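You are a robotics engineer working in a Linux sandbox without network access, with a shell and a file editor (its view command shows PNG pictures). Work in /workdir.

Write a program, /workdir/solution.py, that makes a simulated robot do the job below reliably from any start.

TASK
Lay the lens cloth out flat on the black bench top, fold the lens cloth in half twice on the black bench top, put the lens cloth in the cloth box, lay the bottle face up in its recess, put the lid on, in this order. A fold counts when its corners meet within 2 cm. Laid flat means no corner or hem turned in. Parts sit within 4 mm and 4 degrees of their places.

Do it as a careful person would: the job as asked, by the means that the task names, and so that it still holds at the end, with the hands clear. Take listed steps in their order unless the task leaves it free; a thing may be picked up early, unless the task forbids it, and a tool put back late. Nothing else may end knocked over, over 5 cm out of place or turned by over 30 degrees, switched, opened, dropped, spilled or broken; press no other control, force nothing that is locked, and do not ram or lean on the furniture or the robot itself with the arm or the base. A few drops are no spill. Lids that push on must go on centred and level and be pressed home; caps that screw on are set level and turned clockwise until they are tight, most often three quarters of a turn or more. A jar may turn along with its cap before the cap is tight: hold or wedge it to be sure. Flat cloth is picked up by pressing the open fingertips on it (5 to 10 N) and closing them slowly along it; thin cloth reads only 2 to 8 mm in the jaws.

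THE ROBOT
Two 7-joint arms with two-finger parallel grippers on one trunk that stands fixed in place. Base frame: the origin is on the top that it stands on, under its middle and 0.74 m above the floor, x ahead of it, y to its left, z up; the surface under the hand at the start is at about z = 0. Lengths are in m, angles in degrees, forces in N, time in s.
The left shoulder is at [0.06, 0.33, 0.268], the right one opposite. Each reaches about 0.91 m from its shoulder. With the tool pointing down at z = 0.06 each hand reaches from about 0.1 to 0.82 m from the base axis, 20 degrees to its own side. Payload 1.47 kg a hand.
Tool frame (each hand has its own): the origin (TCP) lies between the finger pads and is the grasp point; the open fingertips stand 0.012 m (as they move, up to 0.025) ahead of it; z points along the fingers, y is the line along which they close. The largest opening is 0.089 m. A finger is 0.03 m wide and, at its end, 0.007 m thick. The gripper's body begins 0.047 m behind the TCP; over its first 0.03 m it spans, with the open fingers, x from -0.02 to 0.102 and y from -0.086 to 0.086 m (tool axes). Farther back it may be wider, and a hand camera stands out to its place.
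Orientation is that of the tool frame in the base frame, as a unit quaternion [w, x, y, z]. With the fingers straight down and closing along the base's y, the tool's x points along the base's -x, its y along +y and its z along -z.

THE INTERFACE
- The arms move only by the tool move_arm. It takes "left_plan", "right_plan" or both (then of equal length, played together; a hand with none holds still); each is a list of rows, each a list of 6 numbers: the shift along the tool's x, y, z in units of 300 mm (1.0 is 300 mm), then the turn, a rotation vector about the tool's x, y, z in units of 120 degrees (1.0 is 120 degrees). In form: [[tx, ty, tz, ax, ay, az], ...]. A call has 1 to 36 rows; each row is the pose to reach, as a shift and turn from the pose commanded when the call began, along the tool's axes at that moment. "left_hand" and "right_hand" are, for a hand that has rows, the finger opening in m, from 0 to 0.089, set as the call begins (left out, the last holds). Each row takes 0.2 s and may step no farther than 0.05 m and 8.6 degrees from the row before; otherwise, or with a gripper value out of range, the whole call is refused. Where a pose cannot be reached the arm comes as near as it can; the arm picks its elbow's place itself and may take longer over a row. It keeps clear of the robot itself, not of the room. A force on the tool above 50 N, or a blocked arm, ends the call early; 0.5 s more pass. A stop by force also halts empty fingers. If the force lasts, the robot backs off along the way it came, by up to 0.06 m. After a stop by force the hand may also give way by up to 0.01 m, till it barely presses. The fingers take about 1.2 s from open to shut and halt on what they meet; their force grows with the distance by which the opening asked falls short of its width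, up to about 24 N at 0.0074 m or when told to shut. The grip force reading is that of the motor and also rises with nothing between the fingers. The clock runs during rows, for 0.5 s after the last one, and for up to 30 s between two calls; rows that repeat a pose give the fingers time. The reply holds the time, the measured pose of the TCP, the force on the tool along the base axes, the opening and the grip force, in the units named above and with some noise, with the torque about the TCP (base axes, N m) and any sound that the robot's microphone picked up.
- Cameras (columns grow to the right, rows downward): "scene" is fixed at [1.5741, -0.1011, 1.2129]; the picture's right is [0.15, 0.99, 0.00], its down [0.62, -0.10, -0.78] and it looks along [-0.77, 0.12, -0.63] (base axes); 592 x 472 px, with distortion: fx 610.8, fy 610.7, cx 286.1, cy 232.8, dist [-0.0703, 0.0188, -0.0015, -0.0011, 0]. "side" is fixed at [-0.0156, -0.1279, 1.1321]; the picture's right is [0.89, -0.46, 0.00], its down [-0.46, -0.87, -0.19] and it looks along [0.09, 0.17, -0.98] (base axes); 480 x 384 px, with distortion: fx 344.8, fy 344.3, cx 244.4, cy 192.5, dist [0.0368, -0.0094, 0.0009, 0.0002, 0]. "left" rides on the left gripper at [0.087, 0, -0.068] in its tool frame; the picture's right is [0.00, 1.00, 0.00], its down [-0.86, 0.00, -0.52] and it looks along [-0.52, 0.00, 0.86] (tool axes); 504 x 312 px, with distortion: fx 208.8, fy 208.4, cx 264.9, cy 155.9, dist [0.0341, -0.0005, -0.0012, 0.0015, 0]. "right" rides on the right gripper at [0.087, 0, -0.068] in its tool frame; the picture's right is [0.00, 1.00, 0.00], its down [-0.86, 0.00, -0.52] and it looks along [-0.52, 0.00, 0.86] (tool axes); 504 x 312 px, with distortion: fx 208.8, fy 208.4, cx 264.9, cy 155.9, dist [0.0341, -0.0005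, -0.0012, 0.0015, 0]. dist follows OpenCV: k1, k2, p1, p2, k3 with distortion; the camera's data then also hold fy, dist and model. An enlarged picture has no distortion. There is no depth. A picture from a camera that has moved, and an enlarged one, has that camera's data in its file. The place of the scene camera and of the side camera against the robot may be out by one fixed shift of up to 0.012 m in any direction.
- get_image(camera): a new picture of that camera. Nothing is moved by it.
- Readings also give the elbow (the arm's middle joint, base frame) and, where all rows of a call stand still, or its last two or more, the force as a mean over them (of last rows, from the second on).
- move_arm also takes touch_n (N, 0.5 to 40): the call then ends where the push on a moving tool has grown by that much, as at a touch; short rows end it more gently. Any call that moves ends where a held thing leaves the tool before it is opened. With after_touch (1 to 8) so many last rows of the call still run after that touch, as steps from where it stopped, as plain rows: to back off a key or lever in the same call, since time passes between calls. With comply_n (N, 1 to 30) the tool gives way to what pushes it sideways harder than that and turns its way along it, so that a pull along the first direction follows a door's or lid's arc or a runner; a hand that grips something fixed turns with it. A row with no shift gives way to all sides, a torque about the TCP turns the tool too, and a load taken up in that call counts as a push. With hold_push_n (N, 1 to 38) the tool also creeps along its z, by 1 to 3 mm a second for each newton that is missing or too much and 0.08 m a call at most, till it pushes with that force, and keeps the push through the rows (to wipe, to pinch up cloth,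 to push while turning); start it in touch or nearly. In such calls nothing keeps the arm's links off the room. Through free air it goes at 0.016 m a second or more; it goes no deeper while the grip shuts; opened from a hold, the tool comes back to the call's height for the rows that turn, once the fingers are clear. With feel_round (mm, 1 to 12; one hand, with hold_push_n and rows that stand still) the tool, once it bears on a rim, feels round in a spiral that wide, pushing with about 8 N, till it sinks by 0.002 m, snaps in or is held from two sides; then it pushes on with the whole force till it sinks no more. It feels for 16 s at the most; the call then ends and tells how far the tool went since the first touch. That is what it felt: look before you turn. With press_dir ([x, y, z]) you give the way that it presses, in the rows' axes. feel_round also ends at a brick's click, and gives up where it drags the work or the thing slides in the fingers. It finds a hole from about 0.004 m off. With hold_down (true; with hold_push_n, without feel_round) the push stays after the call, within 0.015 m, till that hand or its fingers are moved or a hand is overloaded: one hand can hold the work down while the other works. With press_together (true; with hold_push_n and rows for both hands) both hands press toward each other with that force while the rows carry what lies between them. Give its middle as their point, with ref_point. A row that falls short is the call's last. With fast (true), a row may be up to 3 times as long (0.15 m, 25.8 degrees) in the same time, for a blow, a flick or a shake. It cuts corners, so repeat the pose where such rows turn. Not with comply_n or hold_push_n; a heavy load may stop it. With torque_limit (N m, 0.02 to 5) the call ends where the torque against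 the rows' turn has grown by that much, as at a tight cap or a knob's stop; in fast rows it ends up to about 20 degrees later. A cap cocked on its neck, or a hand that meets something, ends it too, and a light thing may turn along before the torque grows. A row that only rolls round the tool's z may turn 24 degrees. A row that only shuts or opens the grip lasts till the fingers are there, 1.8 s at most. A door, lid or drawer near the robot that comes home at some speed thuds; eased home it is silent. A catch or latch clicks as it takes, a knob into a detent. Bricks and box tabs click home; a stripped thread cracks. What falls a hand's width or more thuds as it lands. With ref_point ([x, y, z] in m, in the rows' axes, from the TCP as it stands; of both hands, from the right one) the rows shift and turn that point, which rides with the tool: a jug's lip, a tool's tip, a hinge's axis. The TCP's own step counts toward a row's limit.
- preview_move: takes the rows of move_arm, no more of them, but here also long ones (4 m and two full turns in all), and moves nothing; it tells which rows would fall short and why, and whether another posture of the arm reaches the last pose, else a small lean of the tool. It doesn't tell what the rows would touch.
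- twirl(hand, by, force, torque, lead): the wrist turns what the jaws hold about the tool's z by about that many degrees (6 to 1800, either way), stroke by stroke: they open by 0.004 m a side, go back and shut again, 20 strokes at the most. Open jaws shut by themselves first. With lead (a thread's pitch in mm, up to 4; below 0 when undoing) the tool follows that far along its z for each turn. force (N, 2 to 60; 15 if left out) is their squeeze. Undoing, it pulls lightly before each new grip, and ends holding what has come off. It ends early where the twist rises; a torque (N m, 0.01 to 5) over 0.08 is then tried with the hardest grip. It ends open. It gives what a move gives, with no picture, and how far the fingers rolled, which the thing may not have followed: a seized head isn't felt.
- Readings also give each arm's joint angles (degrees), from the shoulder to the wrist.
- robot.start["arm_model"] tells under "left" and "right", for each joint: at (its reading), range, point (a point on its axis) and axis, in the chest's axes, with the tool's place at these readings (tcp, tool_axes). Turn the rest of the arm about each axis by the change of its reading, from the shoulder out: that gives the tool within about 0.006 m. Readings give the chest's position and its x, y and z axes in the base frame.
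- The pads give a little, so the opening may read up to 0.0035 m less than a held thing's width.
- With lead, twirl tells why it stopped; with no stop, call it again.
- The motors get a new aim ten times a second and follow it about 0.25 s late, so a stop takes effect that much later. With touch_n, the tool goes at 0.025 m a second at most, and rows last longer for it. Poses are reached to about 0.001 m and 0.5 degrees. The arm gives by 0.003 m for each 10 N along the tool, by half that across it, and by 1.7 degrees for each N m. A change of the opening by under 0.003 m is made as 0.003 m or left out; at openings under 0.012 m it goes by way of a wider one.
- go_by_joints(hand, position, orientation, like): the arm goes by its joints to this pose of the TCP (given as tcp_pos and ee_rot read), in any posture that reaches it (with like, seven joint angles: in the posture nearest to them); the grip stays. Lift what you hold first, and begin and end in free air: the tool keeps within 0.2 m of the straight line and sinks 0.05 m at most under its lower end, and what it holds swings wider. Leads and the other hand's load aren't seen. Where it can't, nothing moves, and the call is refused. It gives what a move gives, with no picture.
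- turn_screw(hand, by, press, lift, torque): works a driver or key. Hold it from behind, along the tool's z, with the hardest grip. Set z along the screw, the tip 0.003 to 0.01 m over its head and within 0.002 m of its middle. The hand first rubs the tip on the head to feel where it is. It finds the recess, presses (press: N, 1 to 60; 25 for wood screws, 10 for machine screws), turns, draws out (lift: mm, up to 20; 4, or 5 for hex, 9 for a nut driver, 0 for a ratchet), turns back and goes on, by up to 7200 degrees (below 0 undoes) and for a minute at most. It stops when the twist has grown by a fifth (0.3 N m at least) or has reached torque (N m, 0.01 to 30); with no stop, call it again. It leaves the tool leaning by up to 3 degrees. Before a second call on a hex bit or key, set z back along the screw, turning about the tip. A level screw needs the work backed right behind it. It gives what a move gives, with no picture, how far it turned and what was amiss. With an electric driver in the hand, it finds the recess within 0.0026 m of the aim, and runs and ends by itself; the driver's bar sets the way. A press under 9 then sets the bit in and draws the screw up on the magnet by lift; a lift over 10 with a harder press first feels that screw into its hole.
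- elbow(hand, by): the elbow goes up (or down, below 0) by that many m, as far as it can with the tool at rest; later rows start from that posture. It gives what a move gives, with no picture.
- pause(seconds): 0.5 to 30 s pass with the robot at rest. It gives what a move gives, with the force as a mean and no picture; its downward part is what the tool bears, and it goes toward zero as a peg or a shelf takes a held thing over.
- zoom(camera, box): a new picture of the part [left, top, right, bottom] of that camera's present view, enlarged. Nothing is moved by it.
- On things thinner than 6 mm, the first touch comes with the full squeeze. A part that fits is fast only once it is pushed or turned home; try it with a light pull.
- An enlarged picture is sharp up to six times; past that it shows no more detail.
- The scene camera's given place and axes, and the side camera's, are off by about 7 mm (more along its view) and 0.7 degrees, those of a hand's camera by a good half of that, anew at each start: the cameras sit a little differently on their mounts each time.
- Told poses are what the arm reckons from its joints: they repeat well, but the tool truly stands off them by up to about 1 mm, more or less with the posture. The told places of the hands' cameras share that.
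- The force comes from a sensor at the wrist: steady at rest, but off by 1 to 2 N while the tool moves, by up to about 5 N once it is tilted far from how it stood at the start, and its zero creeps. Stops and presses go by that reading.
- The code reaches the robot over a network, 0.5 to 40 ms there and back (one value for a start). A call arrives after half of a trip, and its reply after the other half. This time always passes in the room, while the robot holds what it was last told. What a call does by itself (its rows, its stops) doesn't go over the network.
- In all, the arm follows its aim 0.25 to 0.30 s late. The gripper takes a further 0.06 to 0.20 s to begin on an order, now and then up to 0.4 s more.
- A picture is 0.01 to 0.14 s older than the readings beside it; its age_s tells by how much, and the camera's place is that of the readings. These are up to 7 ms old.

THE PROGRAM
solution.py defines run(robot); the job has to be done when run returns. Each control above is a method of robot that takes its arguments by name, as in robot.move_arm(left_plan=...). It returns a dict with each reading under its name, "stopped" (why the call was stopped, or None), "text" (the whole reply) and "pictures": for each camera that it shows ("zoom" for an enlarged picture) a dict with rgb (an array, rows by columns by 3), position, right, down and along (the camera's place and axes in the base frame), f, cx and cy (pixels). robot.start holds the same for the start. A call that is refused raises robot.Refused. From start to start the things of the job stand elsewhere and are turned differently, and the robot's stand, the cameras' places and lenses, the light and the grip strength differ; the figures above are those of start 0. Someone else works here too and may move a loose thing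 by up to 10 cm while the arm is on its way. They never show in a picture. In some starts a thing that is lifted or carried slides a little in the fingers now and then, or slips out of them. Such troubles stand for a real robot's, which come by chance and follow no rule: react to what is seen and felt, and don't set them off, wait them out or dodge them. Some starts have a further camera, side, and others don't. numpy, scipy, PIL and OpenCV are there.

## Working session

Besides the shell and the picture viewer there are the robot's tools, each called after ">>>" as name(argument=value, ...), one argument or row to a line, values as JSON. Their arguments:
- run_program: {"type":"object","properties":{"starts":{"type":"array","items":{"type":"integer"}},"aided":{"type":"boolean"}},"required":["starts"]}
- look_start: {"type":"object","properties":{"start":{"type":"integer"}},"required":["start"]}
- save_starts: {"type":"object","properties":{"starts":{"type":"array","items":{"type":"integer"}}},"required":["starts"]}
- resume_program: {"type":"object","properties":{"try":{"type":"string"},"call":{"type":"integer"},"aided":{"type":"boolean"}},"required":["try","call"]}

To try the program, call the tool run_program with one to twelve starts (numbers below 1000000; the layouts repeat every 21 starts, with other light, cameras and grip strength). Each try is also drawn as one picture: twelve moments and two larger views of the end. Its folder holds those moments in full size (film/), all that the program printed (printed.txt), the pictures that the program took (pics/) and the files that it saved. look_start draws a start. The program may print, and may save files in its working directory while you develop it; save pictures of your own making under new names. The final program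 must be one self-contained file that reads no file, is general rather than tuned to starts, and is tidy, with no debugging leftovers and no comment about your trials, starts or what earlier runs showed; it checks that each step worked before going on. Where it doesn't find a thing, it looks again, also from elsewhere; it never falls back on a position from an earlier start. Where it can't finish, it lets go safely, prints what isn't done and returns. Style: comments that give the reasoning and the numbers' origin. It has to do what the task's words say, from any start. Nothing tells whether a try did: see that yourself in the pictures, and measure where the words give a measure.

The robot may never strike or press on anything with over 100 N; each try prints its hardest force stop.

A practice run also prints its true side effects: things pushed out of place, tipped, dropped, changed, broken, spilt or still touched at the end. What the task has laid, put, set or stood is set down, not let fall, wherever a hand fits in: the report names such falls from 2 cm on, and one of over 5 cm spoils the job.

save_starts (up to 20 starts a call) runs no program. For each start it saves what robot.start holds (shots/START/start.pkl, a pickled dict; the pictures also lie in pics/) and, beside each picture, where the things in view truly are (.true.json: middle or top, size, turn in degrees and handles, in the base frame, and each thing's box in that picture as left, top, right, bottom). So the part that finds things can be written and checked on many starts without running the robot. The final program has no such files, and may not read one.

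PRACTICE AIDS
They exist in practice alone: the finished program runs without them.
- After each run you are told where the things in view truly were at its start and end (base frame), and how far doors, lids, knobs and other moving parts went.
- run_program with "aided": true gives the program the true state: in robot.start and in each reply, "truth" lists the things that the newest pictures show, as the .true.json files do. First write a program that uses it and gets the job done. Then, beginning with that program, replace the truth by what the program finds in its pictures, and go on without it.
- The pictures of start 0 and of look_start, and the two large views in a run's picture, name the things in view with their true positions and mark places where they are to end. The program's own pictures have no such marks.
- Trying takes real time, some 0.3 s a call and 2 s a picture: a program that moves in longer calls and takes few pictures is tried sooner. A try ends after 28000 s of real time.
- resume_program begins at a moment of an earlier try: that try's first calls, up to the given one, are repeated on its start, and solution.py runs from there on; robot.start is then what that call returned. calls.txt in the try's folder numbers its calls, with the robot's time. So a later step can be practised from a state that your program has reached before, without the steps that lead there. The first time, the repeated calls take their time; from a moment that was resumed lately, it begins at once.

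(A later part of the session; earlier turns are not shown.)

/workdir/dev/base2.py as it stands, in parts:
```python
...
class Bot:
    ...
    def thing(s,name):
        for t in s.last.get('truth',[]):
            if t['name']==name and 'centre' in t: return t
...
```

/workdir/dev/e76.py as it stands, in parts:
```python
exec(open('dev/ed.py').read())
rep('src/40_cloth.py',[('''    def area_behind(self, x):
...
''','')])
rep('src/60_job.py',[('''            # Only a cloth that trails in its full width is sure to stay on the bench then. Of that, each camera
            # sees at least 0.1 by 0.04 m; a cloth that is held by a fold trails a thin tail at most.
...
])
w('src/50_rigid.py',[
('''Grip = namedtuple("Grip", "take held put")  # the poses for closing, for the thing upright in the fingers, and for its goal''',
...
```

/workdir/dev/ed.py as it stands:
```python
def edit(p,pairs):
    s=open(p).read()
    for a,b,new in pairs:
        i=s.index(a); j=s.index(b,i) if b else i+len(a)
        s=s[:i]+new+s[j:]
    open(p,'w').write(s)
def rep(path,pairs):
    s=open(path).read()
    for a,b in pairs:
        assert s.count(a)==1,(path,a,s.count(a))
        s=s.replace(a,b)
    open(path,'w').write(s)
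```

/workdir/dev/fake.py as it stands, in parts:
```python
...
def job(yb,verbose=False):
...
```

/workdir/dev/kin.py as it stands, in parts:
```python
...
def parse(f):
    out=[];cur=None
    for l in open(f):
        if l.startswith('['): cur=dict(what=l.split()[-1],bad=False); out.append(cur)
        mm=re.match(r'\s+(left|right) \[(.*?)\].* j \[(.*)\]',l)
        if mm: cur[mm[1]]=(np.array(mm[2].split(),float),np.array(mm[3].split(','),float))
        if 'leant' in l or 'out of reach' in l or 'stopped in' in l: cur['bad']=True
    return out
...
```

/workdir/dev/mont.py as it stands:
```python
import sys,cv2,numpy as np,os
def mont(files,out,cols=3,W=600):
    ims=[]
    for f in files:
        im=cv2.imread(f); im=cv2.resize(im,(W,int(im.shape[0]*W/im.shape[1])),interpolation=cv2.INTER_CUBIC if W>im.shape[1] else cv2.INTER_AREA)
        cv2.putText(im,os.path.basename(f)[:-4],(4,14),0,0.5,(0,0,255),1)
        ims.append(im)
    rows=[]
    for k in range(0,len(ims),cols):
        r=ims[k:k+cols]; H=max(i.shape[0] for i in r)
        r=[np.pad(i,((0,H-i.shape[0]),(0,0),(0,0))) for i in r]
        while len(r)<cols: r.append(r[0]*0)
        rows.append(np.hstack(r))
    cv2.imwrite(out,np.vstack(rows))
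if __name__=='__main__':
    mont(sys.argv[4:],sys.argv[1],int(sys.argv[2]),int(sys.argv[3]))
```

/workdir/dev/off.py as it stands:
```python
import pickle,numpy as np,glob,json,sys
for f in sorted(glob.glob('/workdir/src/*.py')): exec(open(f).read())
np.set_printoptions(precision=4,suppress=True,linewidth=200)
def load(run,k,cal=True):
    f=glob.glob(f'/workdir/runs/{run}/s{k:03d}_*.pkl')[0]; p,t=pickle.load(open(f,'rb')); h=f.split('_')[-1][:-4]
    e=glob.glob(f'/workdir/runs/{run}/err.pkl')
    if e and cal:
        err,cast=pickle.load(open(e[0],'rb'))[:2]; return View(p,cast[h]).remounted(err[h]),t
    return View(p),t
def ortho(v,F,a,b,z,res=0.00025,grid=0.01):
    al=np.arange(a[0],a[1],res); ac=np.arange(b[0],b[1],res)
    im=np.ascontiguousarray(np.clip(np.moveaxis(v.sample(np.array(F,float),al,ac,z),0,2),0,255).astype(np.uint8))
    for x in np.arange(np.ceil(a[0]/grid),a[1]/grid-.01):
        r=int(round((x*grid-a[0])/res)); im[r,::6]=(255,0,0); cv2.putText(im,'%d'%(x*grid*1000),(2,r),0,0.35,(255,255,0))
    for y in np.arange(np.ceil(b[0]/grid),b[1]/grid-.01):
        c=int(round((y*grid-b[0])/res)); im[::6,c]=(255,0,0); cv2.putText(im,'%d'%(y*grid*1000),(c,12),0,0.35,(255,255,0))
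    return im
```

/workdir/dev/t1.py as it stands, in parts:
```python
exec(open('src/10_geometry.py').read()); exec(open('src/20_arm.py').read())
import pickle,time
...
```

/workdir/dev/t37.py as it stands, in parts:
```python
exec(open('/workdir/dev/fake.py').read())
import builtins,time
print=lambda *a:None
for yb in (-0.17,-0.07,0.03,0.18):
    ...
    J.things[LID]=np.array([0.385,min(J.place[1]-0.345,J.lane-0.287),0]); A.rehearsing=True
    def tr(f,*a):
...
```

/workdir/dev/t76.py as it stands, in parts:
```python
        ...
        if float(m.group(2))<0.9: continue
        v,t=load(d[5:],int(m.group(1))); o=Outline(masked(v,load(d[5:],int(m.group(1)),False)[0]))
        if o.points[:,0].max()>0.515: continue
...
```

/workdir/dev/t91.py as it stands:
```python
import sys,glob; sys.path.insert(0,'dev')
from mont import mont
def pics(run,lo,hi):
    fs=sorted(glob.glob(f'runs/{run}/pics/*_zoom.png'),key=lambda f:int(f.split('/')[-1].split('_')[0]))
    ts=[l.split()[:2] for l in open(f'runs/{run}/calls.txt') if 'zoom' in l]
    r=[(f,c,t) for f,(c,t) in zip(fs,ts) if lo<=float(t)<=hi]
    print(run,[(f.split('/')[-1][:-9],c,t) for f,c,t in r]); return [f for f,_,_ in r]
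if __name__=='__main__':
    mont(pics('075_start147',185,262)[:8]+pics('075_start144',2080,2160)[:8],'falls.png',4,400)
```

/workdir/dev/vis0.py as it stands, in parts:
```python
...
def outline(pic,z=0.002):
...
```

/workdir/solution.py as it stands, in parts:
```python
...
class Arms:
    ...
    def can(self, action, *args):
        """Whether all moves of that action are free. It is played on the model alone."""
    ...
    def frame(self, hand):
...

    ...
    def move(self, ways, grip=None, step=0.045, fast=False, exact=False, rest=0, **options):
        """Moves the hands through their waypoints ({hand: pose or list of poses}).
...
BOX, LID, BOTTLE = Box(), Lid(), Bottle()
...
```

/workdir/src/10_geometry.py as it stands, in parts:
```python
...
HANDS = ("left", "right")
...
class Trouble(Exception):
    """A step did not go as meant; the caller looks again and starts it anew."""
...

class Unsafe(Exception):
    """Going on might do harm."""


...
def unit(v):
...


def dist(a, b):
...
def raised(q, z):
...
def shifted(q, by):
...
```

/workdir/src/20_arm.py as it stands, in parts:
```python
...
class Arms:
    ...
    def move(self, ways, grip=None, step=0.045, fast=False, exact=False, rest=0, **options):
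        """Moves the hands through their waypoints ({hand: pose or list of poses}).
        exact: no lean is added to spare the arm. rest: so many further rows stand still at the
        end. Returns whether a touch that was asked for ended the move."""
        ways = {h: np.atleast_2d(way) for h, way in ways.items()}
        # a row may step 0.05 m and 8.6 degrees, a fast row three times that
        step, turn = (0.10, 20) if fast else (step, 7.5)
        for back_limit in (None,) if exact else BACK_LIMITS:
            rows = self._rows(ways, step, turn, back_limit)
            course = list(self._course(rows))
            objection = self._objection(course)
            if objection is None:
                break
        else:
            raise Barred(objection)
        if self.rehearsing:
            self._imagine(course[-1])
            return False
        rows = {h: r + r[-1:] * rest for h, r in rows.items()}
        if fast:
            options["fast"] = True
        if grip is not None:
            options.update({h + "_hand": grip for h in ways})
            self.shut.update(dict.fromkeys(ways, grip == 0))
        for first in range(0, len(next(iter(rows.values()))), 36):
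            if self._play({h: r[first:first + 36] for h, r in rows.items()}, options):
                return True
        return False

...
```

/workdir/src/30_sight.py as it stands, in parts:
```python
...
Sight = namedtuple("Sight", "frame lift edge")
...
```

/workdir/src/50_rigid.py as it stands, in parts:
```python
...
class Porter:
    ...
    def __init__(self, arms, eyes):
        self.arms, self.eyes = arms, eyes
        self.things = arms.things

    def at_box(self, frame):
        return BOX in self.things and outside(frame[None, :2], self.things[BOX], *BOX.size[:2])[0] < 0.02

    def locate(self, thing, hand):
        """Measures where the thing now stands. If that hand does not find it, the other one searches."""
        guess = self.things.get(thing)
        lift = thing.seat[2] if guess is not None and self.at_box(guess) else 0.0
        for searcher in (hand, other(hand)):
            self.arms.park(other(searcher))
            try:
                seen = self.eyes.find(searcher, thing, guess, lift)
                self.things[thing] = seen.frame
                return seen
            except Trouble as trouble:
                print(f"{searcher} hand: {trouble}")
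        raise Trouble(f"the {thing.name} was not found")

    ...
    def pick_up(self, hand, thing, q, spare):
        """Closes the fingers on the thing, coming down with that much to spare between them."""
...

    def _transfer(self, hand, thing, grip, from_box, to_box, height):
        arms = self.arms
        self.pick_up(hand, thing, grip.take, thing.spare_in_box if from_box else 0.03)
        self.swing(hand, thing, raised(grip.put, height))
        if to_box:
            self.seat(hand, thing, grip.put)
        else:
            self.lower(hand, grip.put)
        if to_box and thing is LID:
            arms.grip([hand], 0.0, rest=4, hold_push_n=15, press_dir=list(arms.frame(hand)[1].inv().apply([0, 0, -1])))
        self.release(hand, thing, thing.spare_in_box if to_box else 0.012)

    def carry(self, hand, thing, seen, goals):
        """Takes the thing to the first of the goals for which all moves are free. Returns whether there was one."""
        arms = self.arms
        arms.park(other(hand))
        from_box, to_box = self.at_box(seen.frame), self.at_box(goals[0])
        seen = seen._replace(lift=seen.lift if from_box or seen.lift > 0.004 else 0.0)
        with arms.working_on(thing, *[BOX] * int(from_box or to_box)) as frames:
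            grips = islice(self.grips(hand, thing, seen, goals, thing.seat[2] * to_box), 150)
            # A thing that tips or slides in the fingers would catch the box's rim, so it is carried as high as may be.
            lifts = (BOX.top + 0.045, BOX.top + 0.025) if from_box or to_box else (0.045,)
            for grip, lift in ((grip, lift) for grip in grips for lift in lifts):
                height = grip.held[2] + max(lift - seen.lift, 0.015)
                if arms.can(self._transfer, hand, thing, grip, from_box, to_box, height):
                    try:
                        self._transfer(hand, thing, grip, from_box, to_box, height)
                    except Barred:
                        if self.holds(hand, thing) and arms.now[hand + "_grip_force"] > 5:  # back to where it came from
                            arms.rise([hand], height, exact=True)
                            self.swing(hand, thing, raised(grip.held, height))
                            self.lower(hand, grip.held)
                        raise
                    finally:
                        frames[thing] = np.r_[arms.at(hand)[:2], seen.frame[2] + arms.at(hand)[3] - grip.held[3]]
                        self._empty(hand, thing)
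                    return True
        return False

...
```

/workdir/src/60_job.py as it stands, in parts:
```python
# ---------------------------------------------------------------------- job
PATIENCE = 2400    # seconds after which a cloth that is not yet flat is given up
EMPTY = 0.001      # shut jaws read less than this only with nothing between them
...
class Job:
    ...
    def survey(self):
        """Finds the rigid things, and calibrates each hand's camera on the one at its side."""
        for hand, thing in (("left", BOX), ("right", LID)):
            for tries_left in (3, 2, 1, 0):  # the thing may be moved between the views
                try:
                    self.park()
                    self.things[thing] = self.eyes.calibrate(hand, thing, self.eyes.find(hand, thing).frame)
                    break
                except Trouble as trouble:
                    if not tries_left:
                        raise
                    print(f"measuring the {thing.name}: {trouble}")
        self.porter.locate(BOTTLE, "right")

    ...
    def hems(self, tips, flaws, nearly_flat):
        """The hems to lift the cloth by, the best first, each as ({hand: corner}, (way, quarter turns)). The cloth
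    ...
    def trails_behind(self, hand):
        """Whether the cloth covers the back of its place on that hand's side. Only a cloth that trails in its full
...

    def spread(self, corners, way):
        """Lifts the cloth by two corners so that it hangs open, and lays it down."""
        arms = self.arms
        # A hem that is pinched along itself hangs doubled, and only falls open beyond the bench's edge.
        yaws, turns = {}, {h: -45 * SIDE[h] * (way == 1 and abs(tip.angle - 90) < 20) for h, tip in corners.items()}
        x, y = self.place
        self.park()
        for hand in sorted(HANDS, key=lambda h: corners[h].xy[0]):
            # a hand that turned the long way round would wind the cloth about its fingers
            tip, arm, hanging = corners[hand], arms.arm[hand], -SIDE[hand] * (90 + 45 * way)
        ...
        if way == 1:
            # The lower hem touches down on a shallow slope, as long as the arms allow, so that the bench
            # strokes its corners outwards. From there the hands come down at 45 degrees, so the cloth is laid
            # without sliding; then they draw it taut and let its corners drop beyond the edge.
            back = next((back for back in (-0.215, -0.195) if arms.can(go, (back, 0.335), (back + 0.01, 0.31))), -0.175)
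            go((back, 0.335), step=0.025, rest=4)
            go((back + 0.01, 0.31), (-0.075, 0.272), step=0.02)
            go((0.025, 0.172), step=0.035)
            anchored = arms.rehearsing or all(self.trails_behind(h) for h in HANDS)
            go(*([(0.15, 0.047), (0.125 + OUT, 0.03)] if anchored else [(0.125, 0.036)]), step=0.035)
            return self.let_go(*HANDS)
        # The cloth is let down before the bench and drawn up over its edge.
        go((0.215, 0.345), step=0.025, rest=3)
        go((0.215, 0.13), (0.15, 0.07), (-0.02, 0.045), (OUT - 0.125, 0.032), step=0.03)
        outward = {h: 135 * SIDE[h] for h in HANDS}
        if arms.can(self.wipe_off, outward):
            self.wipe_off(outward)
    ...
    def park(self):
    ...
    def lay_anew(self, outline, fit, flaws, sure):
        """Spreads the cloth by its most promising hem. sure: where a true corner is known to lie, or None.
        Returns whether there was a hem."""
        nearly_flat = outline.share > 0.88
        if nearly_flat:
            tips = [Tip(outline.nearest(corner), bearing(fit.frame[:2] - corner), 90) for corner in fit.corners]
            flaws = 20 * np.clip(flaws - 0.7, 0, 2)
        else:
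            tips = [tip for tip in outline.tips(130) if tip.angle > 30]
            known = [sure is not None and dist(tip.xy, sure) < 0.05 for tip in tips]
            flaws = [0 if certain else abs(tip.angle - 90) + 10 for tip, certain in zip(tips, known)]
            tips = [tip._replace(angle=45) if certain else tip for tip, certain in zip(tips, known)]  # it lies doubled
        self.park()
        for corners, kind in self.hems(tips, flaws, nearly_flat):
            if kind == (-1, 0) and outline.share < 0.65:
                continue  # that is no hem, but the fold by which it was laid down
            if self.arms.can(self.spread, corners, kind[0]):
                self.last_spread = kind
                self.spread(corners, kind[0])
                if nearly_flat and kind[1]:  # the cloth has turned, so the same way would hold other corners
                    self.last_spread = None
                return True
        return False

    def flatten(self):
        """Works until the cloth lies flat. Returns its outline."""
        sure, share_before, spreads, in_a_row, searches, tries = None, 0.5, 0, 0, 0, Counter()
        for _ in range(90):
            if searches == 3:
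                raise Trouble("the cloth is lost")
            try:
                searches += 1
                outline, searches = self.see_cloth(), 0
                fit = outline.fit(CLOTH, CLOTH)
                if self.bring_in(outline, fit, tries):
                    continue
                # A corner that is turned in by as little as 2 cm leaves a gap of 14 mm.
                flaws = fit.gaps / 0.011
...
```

View /workdir/falls.png

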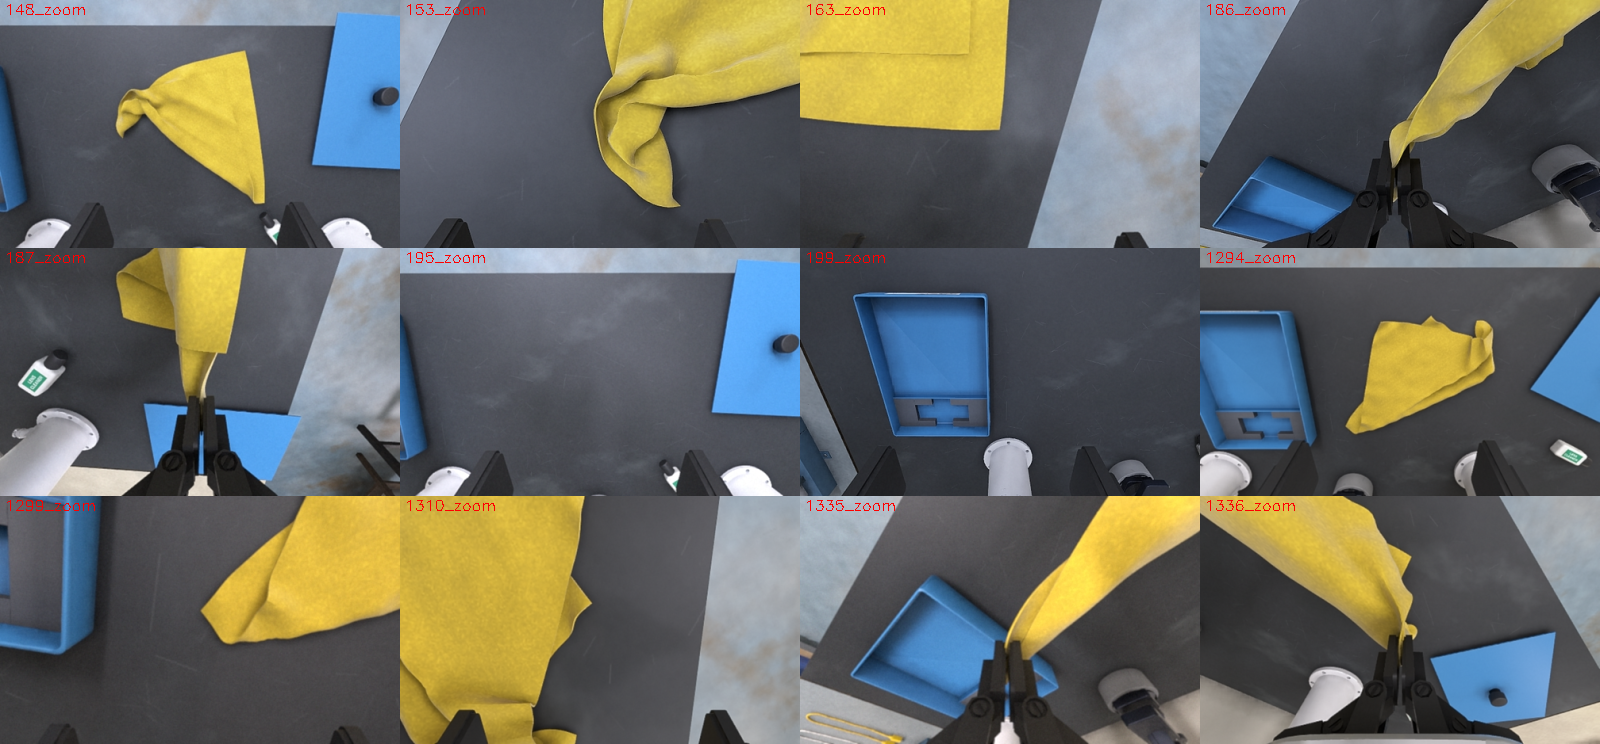

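```bash
cd /workdir; python3 - <<'E'
import sys; sys.path.insert(0,'dev')
from t91 import *
mont(pics('075_start138',640,700)[-8:]+pics('075_start145',500,570)[-8:]+pics('075_start143',1082,1150)[-4:],'bott.png',4,400)
E
awk '$2>1082 && $2<1200' runs/075_start143/calls.txt | tr '\n' ';'
```

```text
075_start138 [('431', '382', '648.1'), ('433', '384', '651.1'), ('435', '386', '653.9'), ('437', '388', '657.6'), ('440', '391', '662.2'), ('443', '394', '667.2'), ('445', '396', '669.6'), ('447', '398', '671.9'), ('449', '400', '675.1'), ('451', '402', '678.1'), ('455', '405', '683.0'), ('457', '407', '686.0'), ('459', '409', '688.2'), ('461', '411', '691.0'), ('464', '414', '695.6')]
075_start145 [('330', '288', '502.5'), ('332', '290', '504.5'), ('343', '300', '522.1'), ('345', '302', '524.9'), ('347', '304', '527.1'), ('349', '306', '529.9'), ('352', '309', '534.6'), ('355', '312', '539.1'), ('357', '314', '541.3'), ('359', '316', '543.7'), ('362', '318', '546.9'), ('364', '320', '549.8'), ('367', '323', '553.9'), ('369', '325', '555.9'), ('371', '327', '558.0'), ('373', '329', '560.8'), ('376', '332', '565.5'), ('379', '335', '570.0')]
075_start143 [('690', '631', '1082.3'), ('694', '635', '1087.7'), ('704', '645', '1107.6'), ('706', '647', '1109.8'), ('709', '649', '1131.4')]
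630 1082.3 s go_by_joints;631 1082.3 s zoom;632 1083.2 s go_by_joints;633 1086.6 s go_by_joints;634 1087.7 s move_arm;635 1087.7 s zoom;636 1092.7 s go_by_joints;637 1094.2 s move_arm;638 1096.6 s move_arm;639 1098.3 s move_arm;640 1099.7 s move_arm;641 1100.4 s move_arm;642 1101.3 s move_arm;643 1106.1 s go_by_joints;644 1107.6 s move_arm;645 1107.6 s zoom;646 1109.8 s go_by_joints;647 1109.8 s zoom;648 1131.4 s go_by_joints;649 1131.4 s zoom;650 1152.7 s go_by_joints;651 1152.7 s zoom;652 1172.5 s go_by_joints;653 1172.5 s zoom;654 1192.4 s go_by_joints;655 1192.4 s zoom;
```

```bash
cd /workdir; cat > dev/e77.py <<'E'
exec(open('dev/ed.py').read())
rep('src/60_job.py',[
('PATIENCE = 2400 ','PATIENCE = 6000 '),
('''    def spread(self, corners, way):
        """Lifts the cloth by two corners so that it hangs open, and lays it down."""''',
'''    def spread(self, corners, way, true_hem):
        """Lifts the cloth by two corners so that it hangs open, and lays it down. Unless they are known to be the
        ends of a true hem, it may hang bundled, and is not let go beyond the bench's edge."""'''),
('anchored = arms.rehearsing or all(self.trails_behind(h) for h in HANDS)',
 'anchored = true_hem and (arms.rehearsing or all(self.trails_behind(h) for h in HANDS))'),
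('''        self.park()
        for corners, kind in self.hems(''','''        true_hem = outline.share > 0.6  # folded in half, the cloth has tips that are no corners, or two in one
        self.park()
        for corners, kind in self.hems('''),
('self.arms.can(self.spread, corners, kind[0]):','self.arms.can(self.spread, corners, kind[0], true_hem):'),
('                self.spread(corners, kind[0])','                self.spread(corners, kind[0], true_hem)'),
('raise Trouble("the cloth is lost")','raise Lost("the cloth is lost")'),
])
rep('src/10_geometry.py',[('''class Unsafe(Exception):''','''class Lost(Exception):
    """A thing has not turned up in three searches from all places."""


class Unsafe(Exception):''')])
rep('src/50_rigid.py',[
('''        self.things = arms.things

    def at_box''','''        self.things = arms.things
        self.vain_searches = 0

    def at_box'''),
('''                self.things[thing] = seen.frame
                return seen''','''                self.things[thing], self.vain_searches = seen.frame, 0
                return seen'''),
('''        raise Trouble(f"the {thing.name} was not found")''','''        self.vain_searches += 1
        raise (Trouble if self.vain_searches < 3 else Lost)(f"the {thing.name} was not found")'''),
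('''    def _transfer(self, hand, thing, grip, from_box, to_box, height):
        arms = self.arms
        self.pick_up(hand, thing, grip.take, thing.spare_in_box if from_box else 0.03)
''','''    def _transfer(self, hand, thing, grip, from_box, to_box, height, low_stretch):
        arms = self.arms
        self.pick_up(hand, thing, grip.take, thing.spare_in_box if from_box else 0.03)
        if low_stretch > 0:
            low = raised(grip.held, grip.held[2] + 0.025)
            arms.move({hand: [low, shifted(low, low_stretch * unit(grip.put[:2] - low[:2]))]}, step=0.03)
'''),
('''            for grip, lift in ((grip, lift) for grip in grips for lift in lifts):
                height = grip.held[2] + max(lift - seen.lift, 0.015)
                if arms.can(self._transfer, hand, thing, grip, from_box, to_box, height):
                    try:
                        self._transfer(hand, thing, grip, from_box, to_box, height)
''','''            # The bottle would tumble if it fell from there, so it stays low until its end is 5 cm from the box.
            stretch = dist(seen.frame[:2], goals[0][:2]) - (BOX.width + BOTTLE.size[0]) / 2 - 0.05
            stretches = (stretch, stretch / 2, 0) if thing is BOTTLE and to_box and not from_box else (0,)
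            for grip, lift, low_stretch in ((grip, *rest) for grip in grips for rest in product(lifts, stretches)):
                height = grip.held[2] + max(lift - seen.lift, 0.015)
                if arms.can(self._transfer, hand, thing, grip, from_box, to_box, height, low_stretch):
                    try:
                        self._transfer(hand, thing, grip, from_box, to_box, height, low_stretch)
'''),
])
E
python3 dev/e77.py; ./mk.sh; cp solution.py bak/final_076.py; cat dev/t11.py; (timeout 60 python3 dev/t11.py | tail -12); grep -n "spread" dev/t37.py
```

```text
exec(open('/workdir/dev/fake.py').read())
class O:
    def __init__(s,v):
        r=corners_of(np.array([XE,LANE,0]),0.16,0.16); s.points=np.vstack([np.linspace(r[i-1],r[i],100) for i in range(4)])
Outline=O; Job=Folder; Fake.n=0
print=lambda *a:None
import builtins
for yb,XE in product((-0.17,-0.07,0.03,0.08,0.13,0.18),(0.42,0.44)):
    J=job(yb); J.place[0]=0.3475; J.eyes.snap=lambda *a:None; LANE=J.lane; J.arms.rehearsing=True
    J.things[LID]=np.array([0.385,min(J.place[1]-0.345,J.lane-0.287),0])
    J.porter.locate=lambda t,h: Sight(J.things[t],0,0)
    for n,f in (('second_fold',np.array([0.345,LANE,0])),('stow',np.array([0.415,LANE,0]))):
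        try: J.park(); getattr(J,n)(f)
        except Trouble as t: builtins.print(yb,XE,n,where(t))
    if XE==0.42:
      for th,mid in ((BOTTLE,J.place),(LID,J.place-[0,0.02])):
        J.things[th]=f=np.r_[mid,th.seat[1]]; goal=np.array([0.305+th.seat[0],yb+0.35,th.seat[1]]); J.park()
        builtins.print(yb,th.name,J.porter.carry('left',th,Sight(f,0,None),[goal])); del J.things[th]
-0.17 bottle True
-0.17 lid True
-0.07 bottle True
-0.07 lid True
0.03 bottle True
0.03 lid True
0.08 bottle True
0.08 lid True
0.13 bottle True
0.13 lid True
0.18 bottle True
0.18 lid True
18:    builtins.print([(w,int(wrap(bearing(c['left'].xy-c['right'].xy)-90)),tr(J.spread,c,w)[0]) for c,(w,_) in J.hems(tips,np.zeros(4),True)])
```

```bash
cd /workdir; sed -i 's/tr(J.spread,c,w)/tr(J.spread,c,w,True)[0]+tr(J.spread,c,w,False)/; s/False)\[0\])/False)[0])/' dev/t37.py; (timeout 50 python3 dev/t37.py | grep '^\[' | cut -c1-200) &
cat > dev/t92.py <<'E'
exec(open('/workdir/dev/fake.py').read())
Job=Folder
for yb in (-0.17,0.03,0.13,0.18):
  for dx,dy in ((0,0),(-0.05,-0.04)):
    J=job(yb); J.place[0]=0.3475; P=J.porter; T=P._transfer
    def t(*a):
        if not J.arms.rehearsing: print(yb,dx,'stretch %.3f height %.3f'%(a[-1],a[-2]),a[2].held.round(2))
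        else:
            w=J.arms.opening; 
        return T(*a)
    P._transfer=t; P.holds=lambda *a:True
    J.things[BOTTLE]=f=np.r_[J.place+[dx,dy],90]; J.park()
    print(P.carry('left',BOTTLE,Sight(f,0,None),[np.array([0.205,yb+0.35,90])]))
E
timeout 50 python3 dev/t92.py; wait
# time-boxed copy for the last batch: identical but for a stop on the robot's clock
python3 - <<'E'
s=open('/workdir/bak/final_076.py').read()
old='''        ways = {h: np.atleast_2d(way) for h, way in ways.items()}
'''
assert s.count(old)==1
open('/workdir/bak/boxed_076.py','w').write(s.replace(old,'''        if self.now["time"] > 880:
            raise Unsafe("the time for this try is up")
'''+old))
E
```

```text
-0.17 0 stretch 0.125 height 0.131 [ 0.35 -0.12  0.04 90.   -0.   -9.  ]
True
-0.17 -0.05 stretch 0.146 height 0.131 [  0.3   -0.16   0.04 -90.    -0.     9.  ]
True
0.03 0 stretch 0.197 height 0.131 [  0.35   0.     0.04 -90.    -0.    39.  ]
True
0.03 -0.05 stretch 0.221 height 0.131 [  0.3   -0.04   0.04 -90.    -0.    39.  ]
True
0.13 0 stretch 0.292 height 0.131 [  0.35   0.     0.04 -90.    -0.     9.  ]
True
0.13 -0.05 stretch 0.319 height 0.131 [  0.3   -0.04   0.04 -90.    -0.     9.  ]
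True
0.18 0 stretch 0.340 height 0.129 [  0.35   0.     0.03 -90.     0.    -0.  ]
True
0.18 -0.05 stretch 0.368 height 0.129 [  0.3   -0.04   0.03 -90.     0.    -0.  ]
True
[(1, 0, 'okok'), (1, 90, 'okok'), (-1, -90, 'okok')]
[(1, 0, 'okok'), (1, 90, 'okok'), (1, -90, 'okok'), (-1, 0, 'okok'), (-1, -90, 'okok'), (-1, 90, 'okok')]
[(1, 0, 'okok'), (1, 90, 'okok'), (1, -90, 'okok'), (-1, 0, 'okok'), (-1, -90, 'okok'), (-1, 90, 'okok')]
[(1, 0, 'okok'), (1, 90, 'okok'), (1, -90, 'okok'), (-1, 0, 'okok'), (-1, -90, 'okok'), (-1, 90, 'okok')]
```

```bash
cd /workdir && diff bak/final_076.py bak/boxed_076.py; cmp solution.py bak/final_076.py && echo same
```

```text
422a423,424
>         if self.now["time"] > 880:
>             raise Unsafe("the time for this try is up")
same
```

```bash
cd /workdir && cp bak/boxed_076.py solution.py && python3 -c "import ast;ast.parse(open('solution.py').read())" && sed -n 410,440p solution.py
```

```text
            return self._play({h: r[np.argmin(sum(misses)):] for h, r in rows.items()}, options, patience - 1)
        if stopped and "as much as was asked" not in stopped:
            self._halt(stopped)
        if not stopped and "out of reach" in self.now["text"]:
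            for h in rows:
                if dist(self.at(h)[:3], rows[h][-1][:3]) > 0.008:
                    raise Barred(f"the {h} hand fell short of its goal")
        return bool(stopped)

    def move(self, ways, grip=None, step=0.045, fast=False, exact=False, rest=0, **options):
        """Moves the hands through their waypoints ({hand: pose or list of poses}).
        exact: no lean is added to spare the arm. rest: so many further rows stand still at the
        end. Returns whether a touch that was asked for ended the move."""
        if self.now["time"] > 880:
            raise Unsafe("the time for this try is up")
        ways = {h: np.atleast_2d(way) for h, way in ways.items()}
        # a row may step 0.05 m and 8.6 degrees, a fast row three times that
        step, turn = (0.10, 20) if fast else (step, 7.5)
        for back_limit in (None,) if exact else BACK_LIMITS:
            rows = self._rows(ways, step, turn, back_limit)
            course = list(self._course(rows))
            objection = self._objection(course)
            if objection is None:
                break
        else:
            raise Barred(objection)
        if self.rehearsing:
            self._imagine(course[-1])
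            return False
        rows = {h: r + r[-1:] * rest for h, r in rows.items()}
        if fast:
```

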